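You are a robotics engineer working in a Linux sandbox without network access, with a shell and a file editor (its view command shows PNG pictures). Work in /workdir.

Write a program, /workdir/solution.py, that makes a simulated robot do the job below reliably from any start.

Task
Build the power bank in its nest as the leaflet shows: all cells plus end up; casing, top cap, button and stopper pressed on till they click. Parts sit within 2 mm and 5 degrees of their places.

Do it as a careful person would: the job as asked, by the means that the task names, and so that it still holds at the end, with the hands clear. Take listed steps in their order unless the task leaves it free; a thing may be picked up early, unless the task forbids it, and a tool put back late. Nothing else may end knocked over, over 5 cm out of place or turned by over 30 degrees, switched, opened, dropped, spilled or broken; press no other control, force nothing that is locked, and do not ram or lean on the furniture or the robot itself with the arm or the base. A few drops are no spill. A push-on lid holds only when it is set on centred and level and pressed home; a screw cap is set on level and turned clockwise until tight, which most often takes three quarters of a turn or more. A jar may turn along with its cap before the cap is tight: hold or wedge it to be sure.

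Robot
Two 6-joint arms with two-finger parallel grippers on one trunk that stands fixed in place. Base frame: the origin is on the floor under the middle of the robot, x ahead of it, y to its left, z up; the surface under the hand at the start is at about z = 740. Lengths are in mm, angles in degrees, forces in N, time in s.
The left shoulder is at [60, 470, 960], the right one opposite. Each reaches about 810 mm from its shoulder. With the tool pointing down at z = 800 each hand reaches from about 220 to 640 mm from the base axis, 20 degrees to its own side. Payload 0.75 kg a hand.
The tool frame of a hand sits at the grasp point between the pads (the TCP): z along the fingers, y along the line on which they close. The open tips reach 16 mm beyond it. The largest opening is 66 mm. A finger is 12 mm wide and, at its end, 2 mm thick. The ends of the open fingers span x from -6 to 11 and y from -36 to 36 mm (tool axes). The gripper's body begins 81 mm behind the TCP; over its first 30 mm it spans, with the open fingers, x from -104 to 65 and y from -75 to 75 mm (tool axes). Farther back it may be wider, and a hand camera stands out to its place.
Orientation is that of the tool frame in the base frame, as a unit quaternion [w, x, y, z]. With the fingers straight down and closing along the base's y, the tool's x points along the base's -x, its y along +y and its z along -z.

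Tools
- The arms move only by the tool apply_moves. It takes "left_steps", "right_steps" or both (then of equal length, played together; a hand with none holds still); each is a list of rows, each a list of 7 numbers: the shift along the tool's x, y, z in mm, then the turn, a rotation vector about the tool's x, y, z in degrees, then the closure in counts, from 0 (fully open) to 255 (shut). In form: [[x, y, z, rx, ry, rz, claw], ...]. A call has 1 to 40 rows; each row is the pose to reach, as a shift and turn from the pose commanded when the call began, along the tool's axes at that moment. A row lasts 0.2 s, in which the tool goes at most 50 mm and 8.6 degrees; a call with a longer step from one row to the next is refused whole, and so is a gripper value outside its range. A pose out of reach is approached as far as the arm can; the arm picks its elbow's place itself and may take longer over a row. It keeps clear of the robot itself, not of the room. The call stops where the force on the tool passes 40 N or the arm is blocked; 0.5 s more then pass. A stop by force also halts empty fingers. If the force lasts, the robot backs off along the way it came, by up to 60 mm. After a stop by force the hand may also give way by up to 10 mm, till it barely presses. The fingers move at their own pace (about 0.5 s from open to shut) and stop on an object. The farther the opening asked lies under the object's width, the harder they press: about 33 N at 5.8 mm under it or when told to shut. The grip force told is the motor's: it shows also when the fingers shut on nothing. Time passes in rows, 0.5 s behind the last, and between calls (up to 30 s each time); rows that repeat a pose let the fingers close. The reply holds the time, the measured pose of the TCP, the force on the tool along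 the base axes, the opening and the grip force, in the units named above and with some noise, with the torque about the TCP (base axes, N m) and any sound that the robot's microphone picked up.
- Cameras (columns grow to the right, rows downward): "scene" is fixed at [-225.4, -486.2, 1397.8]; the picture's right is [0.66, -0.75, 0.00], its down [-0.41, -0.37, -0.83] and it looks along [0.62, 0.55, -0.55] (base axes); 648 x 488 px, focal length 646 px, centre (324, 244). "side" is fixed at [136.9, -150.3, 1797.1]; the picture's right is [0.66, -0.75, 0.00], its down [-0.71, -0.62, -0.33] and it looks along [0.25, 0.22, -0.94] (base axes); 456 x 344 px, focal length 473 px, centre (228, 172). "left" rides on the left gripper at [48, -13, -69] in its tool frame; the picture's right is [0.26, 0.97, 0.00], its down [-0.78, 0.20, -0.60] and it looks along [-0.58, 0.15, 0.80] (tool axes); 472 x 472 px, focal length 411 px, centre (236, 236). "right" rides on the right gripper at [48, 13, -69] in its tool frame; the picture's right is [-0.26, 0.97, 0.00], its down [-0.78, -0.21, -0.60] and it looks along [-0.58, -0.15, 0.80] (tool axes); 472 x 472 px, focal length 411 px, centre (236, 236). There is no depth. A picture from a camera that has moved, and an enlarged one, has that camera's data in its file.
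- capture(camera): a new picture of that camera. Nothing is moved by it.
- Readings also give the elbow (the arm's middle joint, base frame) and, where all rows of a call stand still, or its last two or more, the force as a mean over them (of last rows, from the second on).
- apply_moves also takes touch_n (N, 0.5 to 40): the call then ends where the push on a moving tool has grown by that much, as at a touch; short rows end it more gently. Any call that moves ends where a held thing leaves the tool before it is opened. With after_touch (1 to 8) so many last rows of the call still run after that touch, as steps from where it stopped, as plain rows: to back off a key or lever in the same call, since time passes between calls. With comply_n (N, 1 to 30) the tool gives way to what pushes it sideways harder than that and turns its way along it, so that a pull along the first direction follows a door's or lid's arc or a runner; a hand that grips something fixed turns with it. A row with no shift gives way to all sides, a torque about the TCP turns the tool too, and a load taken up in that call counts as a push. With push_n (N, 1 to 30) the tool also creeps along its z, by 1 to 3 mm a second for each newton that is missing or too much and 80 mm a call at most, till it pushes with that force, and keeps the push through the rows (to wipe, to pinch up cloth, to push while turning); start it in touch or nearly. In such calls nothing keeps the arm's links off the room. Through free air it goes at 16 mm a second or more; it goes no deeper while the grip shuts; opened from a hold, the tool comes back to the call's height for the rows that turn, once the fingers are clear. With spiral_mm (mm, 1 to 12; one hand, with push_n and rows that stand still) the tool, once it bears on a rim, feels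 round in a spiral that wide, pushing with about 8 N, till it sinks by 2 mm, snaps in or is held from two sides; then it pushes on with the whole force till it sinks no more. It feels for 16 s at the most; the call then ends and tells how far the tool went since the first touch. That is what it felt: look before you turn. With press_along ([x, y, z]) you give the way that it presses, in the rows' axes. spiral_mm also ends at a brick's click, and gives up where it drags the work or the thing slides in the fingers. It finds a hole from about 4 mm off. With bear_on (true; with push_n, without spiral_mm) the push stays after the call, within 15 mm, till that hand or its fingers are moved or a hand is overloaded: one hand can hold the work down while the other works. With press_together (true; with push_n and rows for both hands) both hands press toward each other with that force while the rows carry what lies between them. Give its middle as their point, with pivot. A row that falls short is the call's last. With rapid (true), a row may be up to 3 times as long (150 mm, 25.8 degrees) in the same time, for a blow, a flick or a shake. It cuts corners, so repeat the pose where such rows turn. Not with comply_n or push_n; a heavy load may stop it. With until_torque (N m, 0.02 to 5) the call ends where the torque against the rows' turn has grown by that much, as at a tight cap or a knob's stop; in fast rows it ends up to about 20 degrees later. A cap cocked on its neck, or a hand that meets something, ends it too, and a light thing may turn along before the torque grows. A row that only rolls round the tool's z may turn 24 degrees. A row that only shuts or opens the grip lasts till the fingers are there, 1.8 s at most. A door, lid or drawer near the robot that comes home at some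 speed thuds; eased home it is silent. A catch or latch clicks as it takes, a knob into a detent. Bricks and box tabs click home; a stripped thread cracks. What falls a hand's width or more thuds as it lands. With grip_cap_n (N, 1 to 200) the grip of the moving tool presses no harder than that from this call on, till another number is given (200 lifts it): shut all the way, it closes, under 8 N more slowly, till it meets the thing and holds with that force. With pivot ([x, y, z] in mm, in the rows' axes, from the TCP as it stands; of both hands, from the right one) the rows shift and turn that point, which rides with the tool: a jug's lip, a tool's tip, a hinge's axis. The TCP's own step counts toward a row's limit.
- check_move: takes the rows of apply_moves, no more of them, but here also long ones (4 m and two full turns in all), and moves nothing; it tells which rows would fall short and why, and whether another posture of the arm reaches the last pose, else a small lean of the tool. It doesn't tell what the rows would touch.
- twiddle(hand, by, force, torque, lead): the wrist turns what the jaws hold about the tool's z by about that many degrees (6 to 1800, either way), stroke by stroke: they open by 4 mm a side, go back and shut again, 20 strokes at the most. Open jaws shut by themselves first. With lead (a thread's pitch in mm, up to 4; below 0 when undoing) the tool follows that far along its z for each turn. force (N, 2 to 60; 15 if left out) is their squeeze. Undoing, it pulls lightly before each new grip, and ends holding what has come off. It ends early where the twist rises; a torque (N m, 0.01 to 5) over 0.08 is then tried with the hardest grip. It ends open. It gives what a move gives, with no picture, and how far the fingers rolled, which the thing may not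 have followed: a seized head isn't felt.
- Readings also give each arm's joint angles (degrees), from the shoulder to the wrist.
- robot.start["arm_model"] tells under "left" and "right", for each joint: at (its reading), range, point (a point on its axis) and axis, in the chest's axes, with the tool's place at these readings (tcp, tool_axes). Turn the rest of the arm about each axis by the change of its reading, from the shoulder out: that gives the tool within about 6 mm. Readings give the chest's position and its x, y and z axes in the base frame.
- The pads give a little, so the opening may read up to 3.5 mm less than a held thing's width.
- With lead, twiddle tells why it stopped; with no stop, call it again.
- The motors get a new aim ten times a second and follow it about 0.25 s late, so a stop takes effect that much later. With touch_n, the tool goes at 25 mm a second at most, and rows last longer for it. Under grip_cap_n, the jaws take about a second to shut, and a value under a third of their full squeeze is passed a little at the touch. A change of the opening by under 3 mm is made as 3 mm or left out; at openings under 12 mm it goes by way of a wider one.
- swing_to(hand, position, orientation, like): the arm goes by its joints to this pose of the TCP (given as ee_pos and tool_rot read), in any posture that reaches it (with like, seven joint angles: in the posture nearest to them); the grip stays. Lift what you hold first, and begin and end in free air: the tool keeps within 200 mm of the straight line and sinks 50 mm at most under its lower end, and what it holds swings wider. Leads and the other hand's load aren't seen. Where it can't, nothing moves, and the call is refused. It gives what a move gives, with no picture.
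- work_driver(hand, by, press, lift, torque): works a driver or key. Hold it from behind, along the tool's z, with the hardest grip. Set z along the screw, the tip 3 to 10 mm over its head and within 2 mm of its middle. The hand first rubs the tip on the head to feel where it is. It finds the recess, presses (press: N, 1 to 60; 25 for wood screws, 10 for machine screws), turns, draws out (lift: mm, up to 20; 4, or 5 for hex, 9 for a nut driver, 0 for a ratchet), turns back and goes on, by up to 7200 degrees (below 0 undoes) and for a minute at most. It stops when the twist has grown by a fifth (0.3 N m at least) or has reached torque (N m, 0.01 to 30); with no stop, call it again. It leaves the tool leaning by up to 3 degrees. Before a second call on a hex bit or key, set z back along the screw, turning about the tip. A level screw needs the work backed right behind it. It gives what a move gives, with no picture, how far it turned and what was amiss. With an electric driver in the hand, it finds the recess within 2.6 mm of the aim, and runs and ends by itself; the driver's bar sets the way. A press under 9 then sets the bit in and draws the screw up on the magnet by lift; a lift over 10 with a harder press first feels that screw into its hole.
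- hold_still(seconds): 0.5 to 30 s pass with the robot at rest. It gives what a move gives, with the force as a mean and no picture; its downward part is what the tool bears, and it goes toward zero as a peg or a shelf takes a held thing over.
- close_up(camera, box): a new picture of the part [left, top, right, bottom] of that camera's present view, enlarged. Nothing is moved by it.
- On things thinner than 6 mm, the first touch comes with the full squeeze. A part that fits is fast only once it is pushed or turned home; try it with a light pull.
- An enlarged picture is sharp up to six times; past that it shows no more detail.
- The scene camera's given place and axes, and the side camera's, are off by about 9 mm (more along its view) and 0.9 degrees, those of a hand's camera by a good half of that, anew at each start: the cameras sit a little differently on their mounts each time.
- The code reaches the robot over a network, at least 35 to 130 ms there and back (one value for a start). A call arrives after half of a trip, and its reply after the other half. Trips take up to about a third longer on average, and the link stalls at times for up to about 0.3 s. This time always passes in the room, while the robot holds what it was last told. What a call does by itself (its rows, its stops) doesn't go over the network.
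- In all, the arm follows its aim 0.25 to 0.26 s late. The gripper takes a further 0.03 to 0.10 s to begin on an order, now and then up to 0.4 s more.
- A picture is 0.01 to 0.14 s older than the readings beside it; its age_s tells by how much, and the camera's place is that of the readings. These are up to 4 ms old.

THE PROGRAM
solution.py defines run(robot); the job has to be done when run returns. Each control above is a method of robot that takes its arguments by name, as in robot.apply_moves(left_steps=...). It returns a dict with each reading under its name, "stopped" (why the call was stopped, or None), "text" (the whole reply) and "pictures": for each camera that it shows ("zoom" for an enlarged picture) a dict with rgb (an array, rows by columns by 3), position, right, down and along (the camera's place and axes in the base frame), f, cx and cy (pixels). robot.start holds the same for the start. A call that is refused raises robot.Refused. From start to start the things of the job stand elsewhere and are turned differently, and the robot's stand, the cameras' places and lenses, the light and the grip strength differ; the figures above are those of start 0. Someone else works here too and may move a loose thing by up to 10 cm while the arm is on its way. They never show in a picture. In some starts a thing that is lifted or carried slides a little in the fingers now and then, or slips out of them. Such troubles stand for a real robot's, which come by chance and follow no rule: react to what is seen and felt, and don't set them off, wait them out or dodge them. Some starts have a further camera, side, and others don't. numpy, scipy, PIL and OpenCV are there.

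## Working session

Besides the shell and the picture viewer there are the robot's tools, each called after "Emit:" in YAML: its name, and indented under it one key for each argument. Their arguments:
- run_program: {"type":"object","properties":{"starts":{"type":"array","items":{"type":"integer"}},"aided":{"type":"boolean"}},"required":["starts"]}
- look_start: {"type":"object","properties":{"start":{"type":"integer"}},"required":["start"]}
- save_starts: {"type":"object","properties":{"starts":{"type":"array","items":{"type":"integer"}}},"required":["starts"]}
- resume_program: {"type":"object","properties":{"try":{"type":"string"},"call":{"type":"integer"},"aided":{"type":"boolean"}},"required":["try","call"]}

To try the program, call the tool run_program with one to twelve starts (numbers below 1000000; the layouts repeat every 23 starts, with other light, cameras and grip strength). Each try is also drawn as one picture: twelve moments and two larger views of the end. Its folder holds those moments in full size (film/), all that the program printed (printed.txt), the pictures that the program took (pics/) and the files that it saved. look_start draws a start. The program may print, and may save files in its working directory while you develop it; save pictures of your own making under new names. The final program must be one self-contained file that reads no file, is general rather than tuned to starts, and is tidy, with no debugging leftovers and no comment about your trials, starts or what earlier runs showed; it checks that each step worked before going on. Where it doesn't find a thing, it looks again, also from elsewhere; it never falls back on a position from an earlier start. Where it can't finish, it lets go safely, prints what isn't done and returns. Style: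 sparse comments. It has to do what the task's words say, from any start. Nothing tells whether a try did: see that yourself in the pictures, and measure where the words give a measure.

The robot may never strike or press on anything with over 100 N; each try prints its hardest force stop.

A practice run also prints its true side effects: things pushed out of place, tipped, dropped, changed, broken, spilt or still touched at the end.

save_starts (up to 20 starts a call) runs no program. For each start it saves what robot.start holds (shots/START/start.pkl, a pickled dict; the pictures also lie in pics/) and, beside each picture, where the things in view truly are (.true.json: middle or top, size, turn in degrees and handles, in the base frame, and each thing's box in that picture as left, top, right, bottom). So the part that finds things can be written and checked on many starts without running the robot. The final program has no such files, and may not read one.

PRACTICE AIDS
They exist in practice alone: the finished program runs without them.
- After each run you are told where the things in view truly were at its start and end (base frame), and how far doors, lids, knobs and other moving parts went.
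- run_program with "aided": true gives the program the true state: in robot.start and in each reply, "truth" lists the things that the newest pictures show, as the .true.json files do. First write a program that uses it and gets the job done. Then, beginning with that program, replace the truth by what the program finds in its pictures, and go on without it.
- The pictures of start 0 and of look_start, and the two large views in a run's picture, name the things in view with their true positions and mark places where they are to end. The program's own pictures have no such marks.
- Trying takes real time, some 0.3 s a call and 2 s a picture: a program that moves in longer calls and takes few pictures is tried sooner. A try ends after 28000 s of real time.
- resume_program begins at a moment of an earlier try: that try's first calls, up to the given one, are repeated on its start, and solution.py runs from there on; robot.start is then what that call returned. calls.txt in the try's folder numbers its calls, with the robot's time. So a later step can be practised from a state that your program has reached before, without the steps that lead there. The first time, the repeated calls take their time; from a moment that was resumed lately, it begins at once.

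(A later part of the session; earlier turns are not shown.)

```bash
cd /workdir; wc -l src/* dev/*.py; cat src/a_head.py src/b_mesh.py
```

```text
   90 src/a_head.py
   82 src/b_mesh.py
  104 src/c_parts.py
  202 src/d_vision.py
   48 src/e_kin.py
   98 src/f_arm.py
   67 dev/base0.py
   80 dev/bundle.py
   25 dev/dry.py
    6 dev/guard.py
   13 dev/lay.py
    8 dev/lay2.py
   36 dev/lib.py
   80 dev/models.py
   13 dev/mont.py
   21 dev/rect.py
   13 dev/show.py
   13 dev/t1.py
    7 dev/t10.py
    9 dev/t11.py
    4 dev/t12.py
   13 dev/t13.py
   28 dev/t14.py
    8 dev/t15.py
   12 dev/t16.py
   18 dev/t2.py
    6 dev/t3.py
    9 dev/t4.py
    8 dev/t5.py
   18 dev/t6.py
   34 dev/t7.py
    8 dev/t8.py
   16 dev/t8b.py
   11 dev/t8c.py
    7 dev/t9.py
   68 dev/x10.py
   44 dev/x5.py
   31 dev/x6.py
   35 dev/x7.py
   31 dev/x8.py
   30 dev/x9.py
 1454 total
"""Builds the power bank in its nest with two arms, guided by the hand cameras.

Lengths are in mm, angles in degrees unless named otherwise; poses are 4x4 matrices.
"""
import itertools
import re

import cv2
import numpy as np
from scipy.spatial.transform import Rotation

cv2.setNumThreads(1)

TABLE = 740.0
EX, EY, EZ = np.eye(3)
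DOWN = np.diag([-1.0, 1.0, -1.0])


class Trouble(Exception):
    """A step that did not work out."""


# ---------------------------------------------------------------- geometry

def norm(v):
    return np.linalg.norm(v, axis=-1)


def unit(v):
    v = np.asarray(v, float)
    return v / np.maximum(norm(v), 1e-12)[..., None]


def rot(v):
    return Rotation.from_rotvec(np.array(v, float), degrees=True).as_matrix()


def rotvec(R):
    return Rotation.from_matrix(R).as_rotvec(degrees=True)


def angle(a, b):
    return np.degrees(np.arccos(np.clip(np.sum(unit(a) * unit(b), -1), -1, 1)))


def turn_onto(a, b):
    """The smallest rotation that takes direction a to direction b."""
    axis = np.cross(a, b)
    if norm(axis) < 1e-9:
        axis = np.cross(a, EX if abs(unit(a)[0]) < 0.9 else EY)
    return rot(unit(axis) * angle(a, b))


def pose(p=(0, 0, 0), R=np.eye(3)):
    p, R = np.asarray(p, float), np.asarray(R, float)
    T = np.zeros(np.broadcast_shapes(p.shape[:-1], R.shape[:-2]) + (4, 4))
    T[..., :3, :3], T[..., :3, 3], T[..., 3, 3] = R, p, 1
    return T


def inv(T):
    Rt = np.swapaxes(T[..., :3, :3], -1, -2)
    return pose(-(Rt @ T[..., :3, 3:])[..., 0], Rt)


def apply(T, X):
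    return np.asarray(X, float) @ np.swapaxes(T[..., :3, :3], -1, -2) + (T[:3, 3] if T.ndim == 2 else T[..., None, :3, 3])


def shifted(T, d):
    return pose(T[..., :3, 3] + np.asarray(d, float), T[..., :3, :3])


def nudged(T, d):
    """T shifted by d[:3] and turned about its own origin by d[3:], both in base axes."""
    return pose(T[:3, 3] + d[:3], rot(d[3:]) @ T[:3, :3])


def gap(A, B):
    """The nudge that takes B to A."""
    return np.r_[A[:3, 3] - B[:3, 3], rotvec(A[:3, :3] @ B[:3, :3].T)]


def spread(shift, turn, axes=np.eye(3)):
    """Covariance of a nudge from its standard deviations along the given axes."""
    C = np.zeros((6, 6))
    C[:3, :3] = axes @ np.diag(np.square(shift) * np.ones(3)) @ axes.T
    C[3:, 3:] = axes @ np.diag(np.square(turn) * np.ones(3)) @ axes.T
    return C


# ---------------------------------------------------------------- shapes

PAINT = {
    'black': (45, 45, 48), 'hole': (30, 30, 31), 'base': (55, 57, 64), 'white': (175, 175, 165),
    'silver': (170, 172, 175), 'grey': (118, 122, 126), 'ink': (60, 62, 66), 'table': (85, 122, 148),
    'green': (30, 115, 55), 'pcb': (34, 96, 58), 'yellow': (170, 128, 22), 'orange': (180, 88, 30),
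    'red': (155, 42, 38), 'blue': (30, 58, 122), 'purple': (92, 42, 128), 'finger': (30, 30, 31),
}
TONES = np.array(list(PAINT.values()), float)


def outline(length, width, z, radius=0.0, x=0.0, y=0.0, steps=4):
    """A level loop: a rectangle, its corners rounded if a radius is given."""
    points = []
    for k, (sx, sy) in enumerate(((1, 1), (-1, 1), (-1, -1), (1, -1))):
        for a in np.radians(90 * k + (np.linspace(0, 90, steps + 1) if radius else np.zeros(1))):
            points.append((x + sx * (length / 2 - radius) + radius * np.cos(a),
                           y + sy * (width / 2 - radius) + radius * np.sin(a), z))
    return np.array(points)


def circle(diameter, z, x=0.0, y=0.0, n=24):
    a = np.arange(n) * 2 * np.pi / n
    return np.c_[x + diameter / 2 * np.cos(a), y + diameter / 2 * np.sin(a), np.full(n, z)]


def square_round(x0, x1, width, z, x, n=24):
    """A rectangle as a loop that pairs point for point with a circle about x."""
    d = circle(2, 0, n=n)[:, :2]
    d /= np.abs(d).max(1, keepdims=True)
    return np.c_[x + d[:, 0] * np.where(d[:, 0] > 0, x1 - x, x - x0), d[:, 1] * width / 2, np.full(n, z)]


def patch(loop, paint):
    return [(loop[0], loop[i], loop[i + 1], paint) for i in range(1, len(loop) - 1)]


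def loft(loops, paint, ends=True):
    """Skin over loops that run up the outside and down the inside; paint is one name or one per band."""
    paints = [paint] * (len(loops) + 1) if isinstance(paint, str) else paint
    faces = patch(loops[0][::-1], paints[0]) + patch(loops[-1], paints[-1]) if ends else []
    for a, b, colour in zip(loops, loops[1:], paints[1:]):
        for i in range(len(a)):
            faces += [(a[i - 1], a[i], b[i], colour), (a[i - 1], b[i], b[i - 1], colour)]
    return faces


def block(length, width, z0, z1, paint, x=0.0, y=0.0, radius=0.0):
    return loft([outline(length, width, z, radius, x, y) for z in (z0, z1)], paint)


def moved(faces, T):
    return [(*apply(T, f[:3]), f[3]) for f in faces]


class Mesh:
    """Painted triangles and the edges between them that can show in a picture."""

    def __init__(self, faces):
        tri = np.array([f[:3] for f in faces])
        normal = np.cross(tri[:, 1] - tri[:, 0], tri[:, 2] - tri[:, 0])
        keep = norm(normal) > 1e-9
        self.tri, self.normal = tri[keep], unit(normal[keep])
        self.paint = np.array([list(PAINT).index(f[3]) for f in faces])[keep]
        self.lo, self.hi = self.tri.min((0, 1)), self.tri.max((0, 1))
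        keys = [[tuple(v) for v in t] for t in np.round(self.tri, 3).tolist()]
        sides = {}
        for i, t in enumerate(keys):
            for k in range(3):
                sides.setdefault(tuple(sorted((t[k - 1], t[k]))), []).append((i, k))
        edges = []
        for users in sides.values():
            (i, k), j = users[0], users[-1][0]
            cos = self.normal[i] @ self.normal[j]
            alike = i != j and self.paint[i] == self.paint[j]
            if not (alike and cos > 0.9999):
                edges.append((i, j, k, not (alike and cos > 0.85)))
        i, j, k, sharp = np.array(edges).T
        self.ends = np.stack([self.tri[i, k - 1], self.tri[i, k]], 1)
        self.beside, self.sharp = np.c_[i, j], sharp > 0
```

```bash
cd /workdir; cat src/c_parts.py src/d_vision.py
```

```text
# ---------------------------------------------------------------- the parts
# Each part's origin is the middle of its underside, with x along its length.

CORNERS = list(itertools.product((-1, 1), repeat=2))
PITCH = 20.45


def nest_shape():
    faces = block(155.5, 63.5, -10, -4, 'base', radius=5) + block(117.4, 38.8, -4, 0, 'white')
    for sx, sy in CORNERS:
        faces += loft([circle(7.1, z, sx * 71, sy * 25, 16) for z in (-4, -3.3)], 'silver')
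        faces += block(17.1, 3, 0, 8.7, 'white', sx * 50.15, sy * 17.9) + block(3, 15.4, 0, 8.7, 'white', sx * 57.2, sy * 8.7)
    for sx, paint in ((1, 'green'), (-1, 'yellow')):
        faces += patch(outline(44.3, 8.3, -3.9, 0, sx * 30, -25.9), paint)
    return faces


def bottom_shape():
    return loft([outline(*loop) for loop in (
        (109, 27.6, 0, 3), (110, 28.6, 0.5, 3.5), (110, 28.6, 3.5, 3.5), (106.8, 25, 3.5, 1.5), (106.8, 25, 11, 1.5),
        (104.4, 22.6, 11, 0.1), (104.4, 22.6, 3, 0.1))], 'black')


def green_shape():
    faces = block(103.45, 21.66, 0, 2, 'pcb')
    for k in range(-2, 3):
        faces += loft([circle(12.9, z, k * PITCH) for z in (2, 2.6)], 'silver')
    return faces


def bored(length, width, height, bore, paint):
    faces = loft([outline(length, width, z) for z in (0, height)], paint, ends=False)
    for k in range(-2, 3):
        x = k * PITCH
        x0, x1 = -length / 2 if k == -2 else x - PITCH / 2, length / 2 if k == 2 else x + PITCH / 2
        faces += loft([square_round(x0, x1, width, height, x), circle(bore, height, x), circle(bore, 0, x),
                       square_round(x0, x1, width, 0, x)], paint, ends=False)
    return faces


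def cell_shape():
    body = loft([circle(d, z, n=32) for d, z in ((15, 0), (18, 1.5), (18, 62.9), (15, 64.4))], 'purple')
    return body + patch(circle(14.95, 64.45), 'white') + loft([circle(7.9, z) for z in (64.4, 65)], 'silver')


def orange_shape():
    faces = bored(103.2, 21.7, 8.85, 19.6, 'orange')
    faces += loft([outline(*loop) for loop in ((103.2, 21.7, 8.85), (103.2, 21.7, 10.25), (96.9, 11.6, 10.25),
                                               (96.9, 11.6, 8.85), (103.2, 21.7, 8.85))], 'orange', ends=False)
    for sx, sy in CORNERS:
        faces += block(7.5, 1.1, 10.25, 15, 'orange', sx * 47.85, sy * 10.3)
        faces += block(1.1, 7.2, 10.25, 15, 'orange', sx * 51.05, sy * 7.25)
    return faces


def board_shape():
    return (block(99.6, 18.3, 0, 1.3, 'blue') + block(13.8, 6.35, 1.3, 10.7, 'silver', -28)
            + patch(outline(12, 4.55, 10.75, 0, -28), 'hole') + block(9, 3.8, 1.3, 10.6, 'silver', -2, radius=1.85)
            + block(10, 10, 1.3, 6.2, 'ink', 13, radius=2) + block(6, 6, 1.3, 5, 'silver', 32)
            + loft([circle(3.5, z, 32, n=12) for z in (5, 11)], 'hole'))


def casing_shape():
    loops = [outline(110, 28.4, z, 2) for z in (0, 82)] + [outline(107.85, 26.25, z, 0.9) for z in (82, 0)]
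    return loft(loops + loops[:1], 'grey', ends=False)


def top_shape():
    faces = loft([outline(*loop) for loop in ((106.9, 24.9, 0, 1.5), (106.9, 24.9, 5.2, 1.5), (110.5, 29, 5.2, 3.5),
                                              (110.5, 29, 9.5, 3.5), (109.5, 28, 10, 3))], 'black')
    for x, length, width, radius in ((-28, 14.7, 7.4, 1), (32, 8.75, 8.75, 1), (-2, 10.8, 5.1, 2.5)):
        faces += loft([outline(length, width, 10.05, radius, x),
                       outline(length - 2.8, width - 2.8, 10.05, max(radius - 1.4, 0.05), x)], 'silver', ends=False)
    for x in (9, 13, 17, 21):
        faces += patch(circle(2, 10.05, x, n=8), 'silver')
    return faces


def button_shape():
    return loft([circle(d, z) for d, z in ((3.2, 0), (5.75, 1.3), (5.75, 4.85), (11.8, 4.85), (12.8, 5.35), (12.8, 11.5),
                                           (11.8, 12))], 'green')


def stopper_shape():
    return (loft([outline(9.2, 1.7, 0), outline(11.8, 4.3, 1.3), outline(11.8, 4.3, 5.2)], 'yellow')
            + loft([outline(*loop) for loop in ((16.1, 9.1, 5.2, 2.5), (17.1, 10.1, 5.7, 3), (17.1, 10.1, 11.5, 3),
                                                (16.1, 9.1, 12, 2.5))], 'yellow'))


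def finger_shape(side):
    sections = ((-57, -17, 24, 6, 25), (-50, -25, 32, 5.6, 25), (-40, -24, 32, 4.8, 24.5), (-33, -21, 27, 4.2, 23),
                (-27, -18.5, 21, 3.7, 21), (16, -2.3, 7.8, 0, 1.2))
    return loft([outline(x1 - x0, outer - inner, z, 0, (x0 + x1) / 2, side * (outer + inner) / 2)
                 for z, x0, x1, inner, outer in sections], 'finger')


SHAPES = {name: Mesh(faces) for name, faces in {
    'nest': nest_shape(), 'bottom cap': bottom_shape(), 'green plate': green_shape(),
    'black holder': bored(103.4, 21.7, 12, 20, 'black'), 'cell': cell_shape(), 'orange holder': orange_shape(),
    'red plate': block(99.35, 18, 0, 2, 'red') + patch(outline(90, 5.3, 2.1), 'silver'), 'board': board_shape(),
    'casing': casing_shape(), 'top cap': top_shape(), 'stopper': stopper_shape(), 'button': button_shape(),
}.items()}
FINGERS = {side: Mesh(finger_shape(side)) for side in (-1, 1)}

# ---------------------------------------------------------------- fitting shapes to pictures

class View:
    """A picture with its camera's pose T (axes: right, down, along)."""

    def __init__(self, picture):
        self.rgb = np.asarray(picture['rgb'])[..., :3]
        self.f, self.centre = picture['f'], np.array([picture['cx'], picture['cy']], float)
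        axes = np.c_[picture['right'], picture['down'], picture['along']]
        self.T = pose(picture['position'], Rotation.from_matrix(axes).as_matrix())
        self.size = np.array(self.rgb.shape[1::-1])
        self.soft = cv2.GaussianBlur(self.rgb.astype(np.float32), (0, 0), 0.7)

    def pixels(self, Xc):
        return self.centre + self.f * Xc[..., :2] / np.maximum(Xc[..., 2:], 1e-3)

    def project(self, X):
        return self.pixels(apply(inv(self.T), X))

    def rays(self, u):
        d = (np.asarray(u, float) - self.centre) / self.f
        return np.concatenate([d, np.ones(d.shape[:-1] + (1,))], -1)

    def on_plane(self, u, z):
        d = self.rays(u) @ self.T[:3, :3].T
        return self.T[:3, 3] + d * ((z - self.T[2, 3]) / np.minimum(d[..., 2], -1e-3))[..., None]

    def inside(self, u, margin=0):
        return np.all((u >= margin) & (u <= self.size - margin), -1)

    def sample(self, u):
        u = (u - 0.5).astype(np.float32)
        return cv2.remap(self.soft, u[..., 0], u[..., 1], cv2.INTER_LINEAR, borderMode=cv2.BORDER_REPLICATE)


def cast(view, bodies, u):
    """For each pixel the depth, body number and colour of the first (mesh, pose) hit."""
    depth, owner, colour = np.full(len(u), np.inf), np.full(len(u), -1), np.zeros((len(u), 3))
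    rays, x, y = view.rays(u), u[:, 0].astype(np.float32), u[:, 1].astype(np.float32)
    for number, (mesh, T) in enumerate(bodies):
        M = inv(view.T) @ T
        corners = apply(M, list(itertools.product(*zip(mesh.lo, mesh.hi))))
        if corners[:, 2].max() < 5:
            continue
        near = np.arange(len(u))
        if corners[:, 2].min() > 5:
            box = view.pixels(corners)
            near = np.flatnonzero(np.all((u >= box.min(0)) & (u <= box.max(0)), 1))
            if not len(near):
                continue
        tri, normal = apply(M, mesh.tri), mesh.normal @ M[:3, :3].T
        offset = np.sum(normal * tri[:, 0], 1)
        front = np.flatnonzero((offset < 0) & (tri[:, :, 2].max(1) > 5))
        tri = tri[front]
        px = view.pixels(tri).astype(np.float32)
        lo, hi = px.min(1), px.max(1)
        cut = tri[:, :, 2].min(1) < 5
        lo[cut], hi[cut] = -1e6, 1e6
        xs, ys = x[near, None], y[near, None]
        p, t = np.nonzero((xs >= lo[:, 0]) & (xs <= hi[:, 0]) & (ys >= lo[:, 1]) & (ys <= hi[:, 1]))
        p = near[p]
        walls = np.cross(tri, np.roll(tri, -1, 1))
        hit = np.all(np.einsum('nkj,nj->nk', walls[t], rays[p]) <= 0, 1)
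        p, t = p[hit], front[t[hit]]
        z = offset[t] / np.minimum(np.sum(normal[t] * rays[p], 1), -1e-9)
        order = np.argsort(-z)
        order = order[z[order] < depth[p[order]]]
        p, t = p[order], t[order]
        depth[p], owner[p] = z[order], number
        colour[p] = TONES[mesh.paint[t]] * (0.55 + 0.45 * np.clip(mesh.normal[t] @ T[2, :3], -0.3, 1))[:, None]
    return depth, owner, colour


def tone(colour):
    return np.log(np.asarray(colour) + 10.0)


def visible_edges(view, bodies, others, count):
    """About count points on the edges of the bodies that should show, with the step in tone across each."""
    pieces = []
    for mesh, T in bodies:
        eye = apply(inv(T), view.T[:3, 3])
        facing = (np.sum(mesh.normal * (eye - mesh.tri[:, 0]), 1) > 0)[mesh.beside]
        pieces.append(apply(T, mesh.ends[np.where(mesh.sharp, facing.any(1), facing.sum(1) == 1)]))
    ends = np.concatenate(pieces)
    cam = apply(inv(view.T), ends)
    length = norm(np.diff(view.pixels(cam), axis=1)[:, 0])
    length = np.where(cam[:, :, 2].min(1) > 10, np.minimum(length, 1000), 0)
    total = np.cumsum(length)
    pitch = np.clip(total[-1] / count / 2, 2.5, 14)
    s = np.arange(pitch / 2, total[-1], pitch)
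    index = np.searchsorted(total, s)
    t = ((total[index] - s) / length[index])[:, None]
    a, b = cam[index, 0], cam[index, 1]
    Xc = a + t * (b - a)
    u = view.pixels(Xc)
    along = unit(view.pixels(b) - view.pixels(a))
    seen = view.inside(u, 4)
    Xc, u, n = Xc[seen], u[seen], along[seen, ::-1] * (1, -1)
    hits = cast(view, bodies + others, np.r_[u - 1.2 * n, u + 1.2 * n])
    depth, owner, colour = (h.reshape(2, len(u), *h.shape[1:]) for h in hits)
    slack = 1.0 + 6 * Xc[:, 2] / view.f
    own = (owner >= 0) & (owner < len(bodies)) & (np.abs(depth - Xc[:, 2]) < slack)
    keep = own.any(0) & (depth > Xc[:, 2] - slack).all(0)
    # What lies beyond an outline may be the table or something white.
    steps = np.stack([np.diff(tone(np.where(owner[..., None] < 0, PAINT[ground], colour)), axis=0)[0]
                      for ground in ('table', 'white')], 1)
    keep &= norm(steps).max(1) > 0.22
    return apply(view.T, Xc[keep]), u[keep], n[keep], steps[keep]


def edge_candidates(view, u, n, steps, reach, most=4):
    """Offsets along n at which the picture shows a step like the expected one, and how well it does."""
    t = np.arange(-reach - 2, reach + 3)
    line = u[:, None] + t[None, :, None] * n[:, None]
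    side = (n[:, ::-1] * (1.5, -1.5))[:, None]
    c = (view.sample(line) + view.sample(line + side) + view.sample(line - side)) / 3
    slope = norm(c[:, 2:] - c[:, :-2])
    left, mid, right = slope[:, :-2], slope[:, 1:-1], slope[:, 2:]
    logs = tone(c)
    change = logs[:, 4:] - logs[:, :-4]
    size = norm(change)
    cos = (change @ np.swapaxes(unit(steps), 1, 2)) / (size[..., None] + 1e-6)
    strength = np.clip(size[..., None] / np.clip(0.6 * norm(steps), 0.2, 0.7)[:, None], 0, 1)
    score = (np.clip((cos - 0.45) / 0.4, 0, 1) * strength).max(-1)
    score *= (mid >= left) & (mid > right) & (mid > 2.0) & (size > 0.07) & view.inside(line[:, 2:-2], 2)
    offset = t[2:-2] + 0.5 * (left - right) / np.minimum(left - 2 * mid + right, -1e-6)
    best = np.argsort(-score * (1 - 0.3 * (t[2:-2] / reach) ** 2), 1)[:, :most]
    score = np.take_along_axis(score, best, 1)
    return np.where(score > 0, np.take_along_axis(offset, best, 1), 0), score


def edge_jacobian(view, X, n, origin):
    Xc = apply(inv(view.T), X)
    g = np.c_[n, -np.sum(n * Xc[:, :2], 1) / Xc[:, 2]] * (view.f / Xc[:, 2:]) @ view.T[:3, :3].T
    return np.c_[g, np.cross(X - origin, g) * np.pi / 180]


SCATTER = np.random.default_rng(0).normal(size=(800, 6))
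EDGE_WEIGHT = 0.5


class Fit:
    """The pose T at which a rigid group of (mesh, pose in the group) best matches the views.

    cov is the covariance of the guess; others are (mesh, pose) that may hide the group.
    score is the share of expected edge points found, info what the pictures alone tell about T.
    """

    def __init__(self, views, group, guess, cov, others=(), count=300, rounds=4):
        self.T, self.score, self.points, self.info = guess, 0.0, 0, np.zeros((6, 6))
        prior, search = np.linalg.inv(cov), cov
        for _ in range(rounds):
            bodies = [(mesh, self.T @ local) for mesh, local in group]
            rows = []
            for view in views:
                X, u, n, steps = visible_edges(view, bodies, list(others), count)
                if len(X):
                    J = edge_jacobian(view, X, n, self.T[:3, 3])
                    sigma = np.percentile(np.sqrt(np.sum(J @ search * J, 1)), 90)
                    reach = int(np.clip(2.5 * sigma + 2, 4, 45))
                    rows.append((J, *edge_candidates(view, u, n, steps, reach), np.full(len(J), reach)))
            if sum(len(r[0]) for r in rows) < 12:
                self.score, self.points = 0.0, 0
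                return
            J, offset, score, reach = (np.concatenate(x) for x in zip(*rows))
            step = self.settle(J, offset, score, reach.max(), search, prior, gap(self.T, guess))
            self.T = nudged(self.T, step)
            motion = np.abs(J @ step).max()
            if motion < 1.0:
                break
            search = np.linalg.inv(prior + J.T @ J / len(J) / min(0.4 * motion + 0.7, 6) ** 2)

    def settle(self, J, offset, score, reach, search, prior, past):
        # Edges of a rare direction, such as a long part's ends, get as much say as all the others.
        leverage = np.sum(J @ np.linalg.inv(J.T @ J + np.linalg.inv(search) * len(J) / 4) * J, 1)
        say = leverage / leverage.sum() / 2 + 0.5 / len(J)
        d = np.zeros((1, 6))
        width = max(reach / 6, 1.2)
        if reach > 5:
            some = np.unique(np.searchsorted(np.cumsum(say), (np.arange(160) + 0.5) / 160))
            t = np.arange(-reach - 1, reach + 2)
            root = np.linalg.cholesky(search).T
            for sigma, scale, kept in ((width, 1.2, 20), (max(width / 2, 1.0), 0.4, 8)):
                table = (score[some, None] * np.exp(-0.5 * ((t[:, None] - offset[some, None]) / sigma) ** 2)).max(-1)
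                table[:, [0, -1]] = 0
                tries = np.r_[d, np.resize(d, SCATTER.shape) + SCATTER @ root * scale]
                at = np.clip(np.rint(tries @ J[some].T).astype(int) + reach + 1, 0, len(t) - 1)
                d = tries[np.argsort(-table[np.arange(len(table)), at].sum(1))[:kept]]
            d = np.r_[d, np.zeros((1, 6))]
        for sigma in np.r_[np.geomspace(max(0.7 * width, 1.3), 0.7, 4 if reach <= 5 else 7), 0.6, 0.6]:
            r = offset - (d @ J.T)[..., None]
            w = score * np.exp(-0.5 * (r / sigma) ** 2)
            found = w.max(-1)
            w *= EDGE_WEIGHT * min(1, 1 / sigma) / (w.sum(-1, keepdims=True) + 0.25)
            H = J.T @ (w.sum(-1)[..., None] * J)
            d = d + np.linalg.solve(H + prior, ((w * r).sum(-1) @ J - (past + d) @ prior)[..., None])[..., 0]
        best = np.argmax(found @ say * min(len(J), 80) - 0.5 * np.sum((past + d) @ prior * (past + d), 1))
        self.score, self.points, self.info = found[best] @ say, len(J), H[best]
        return d[best]
```

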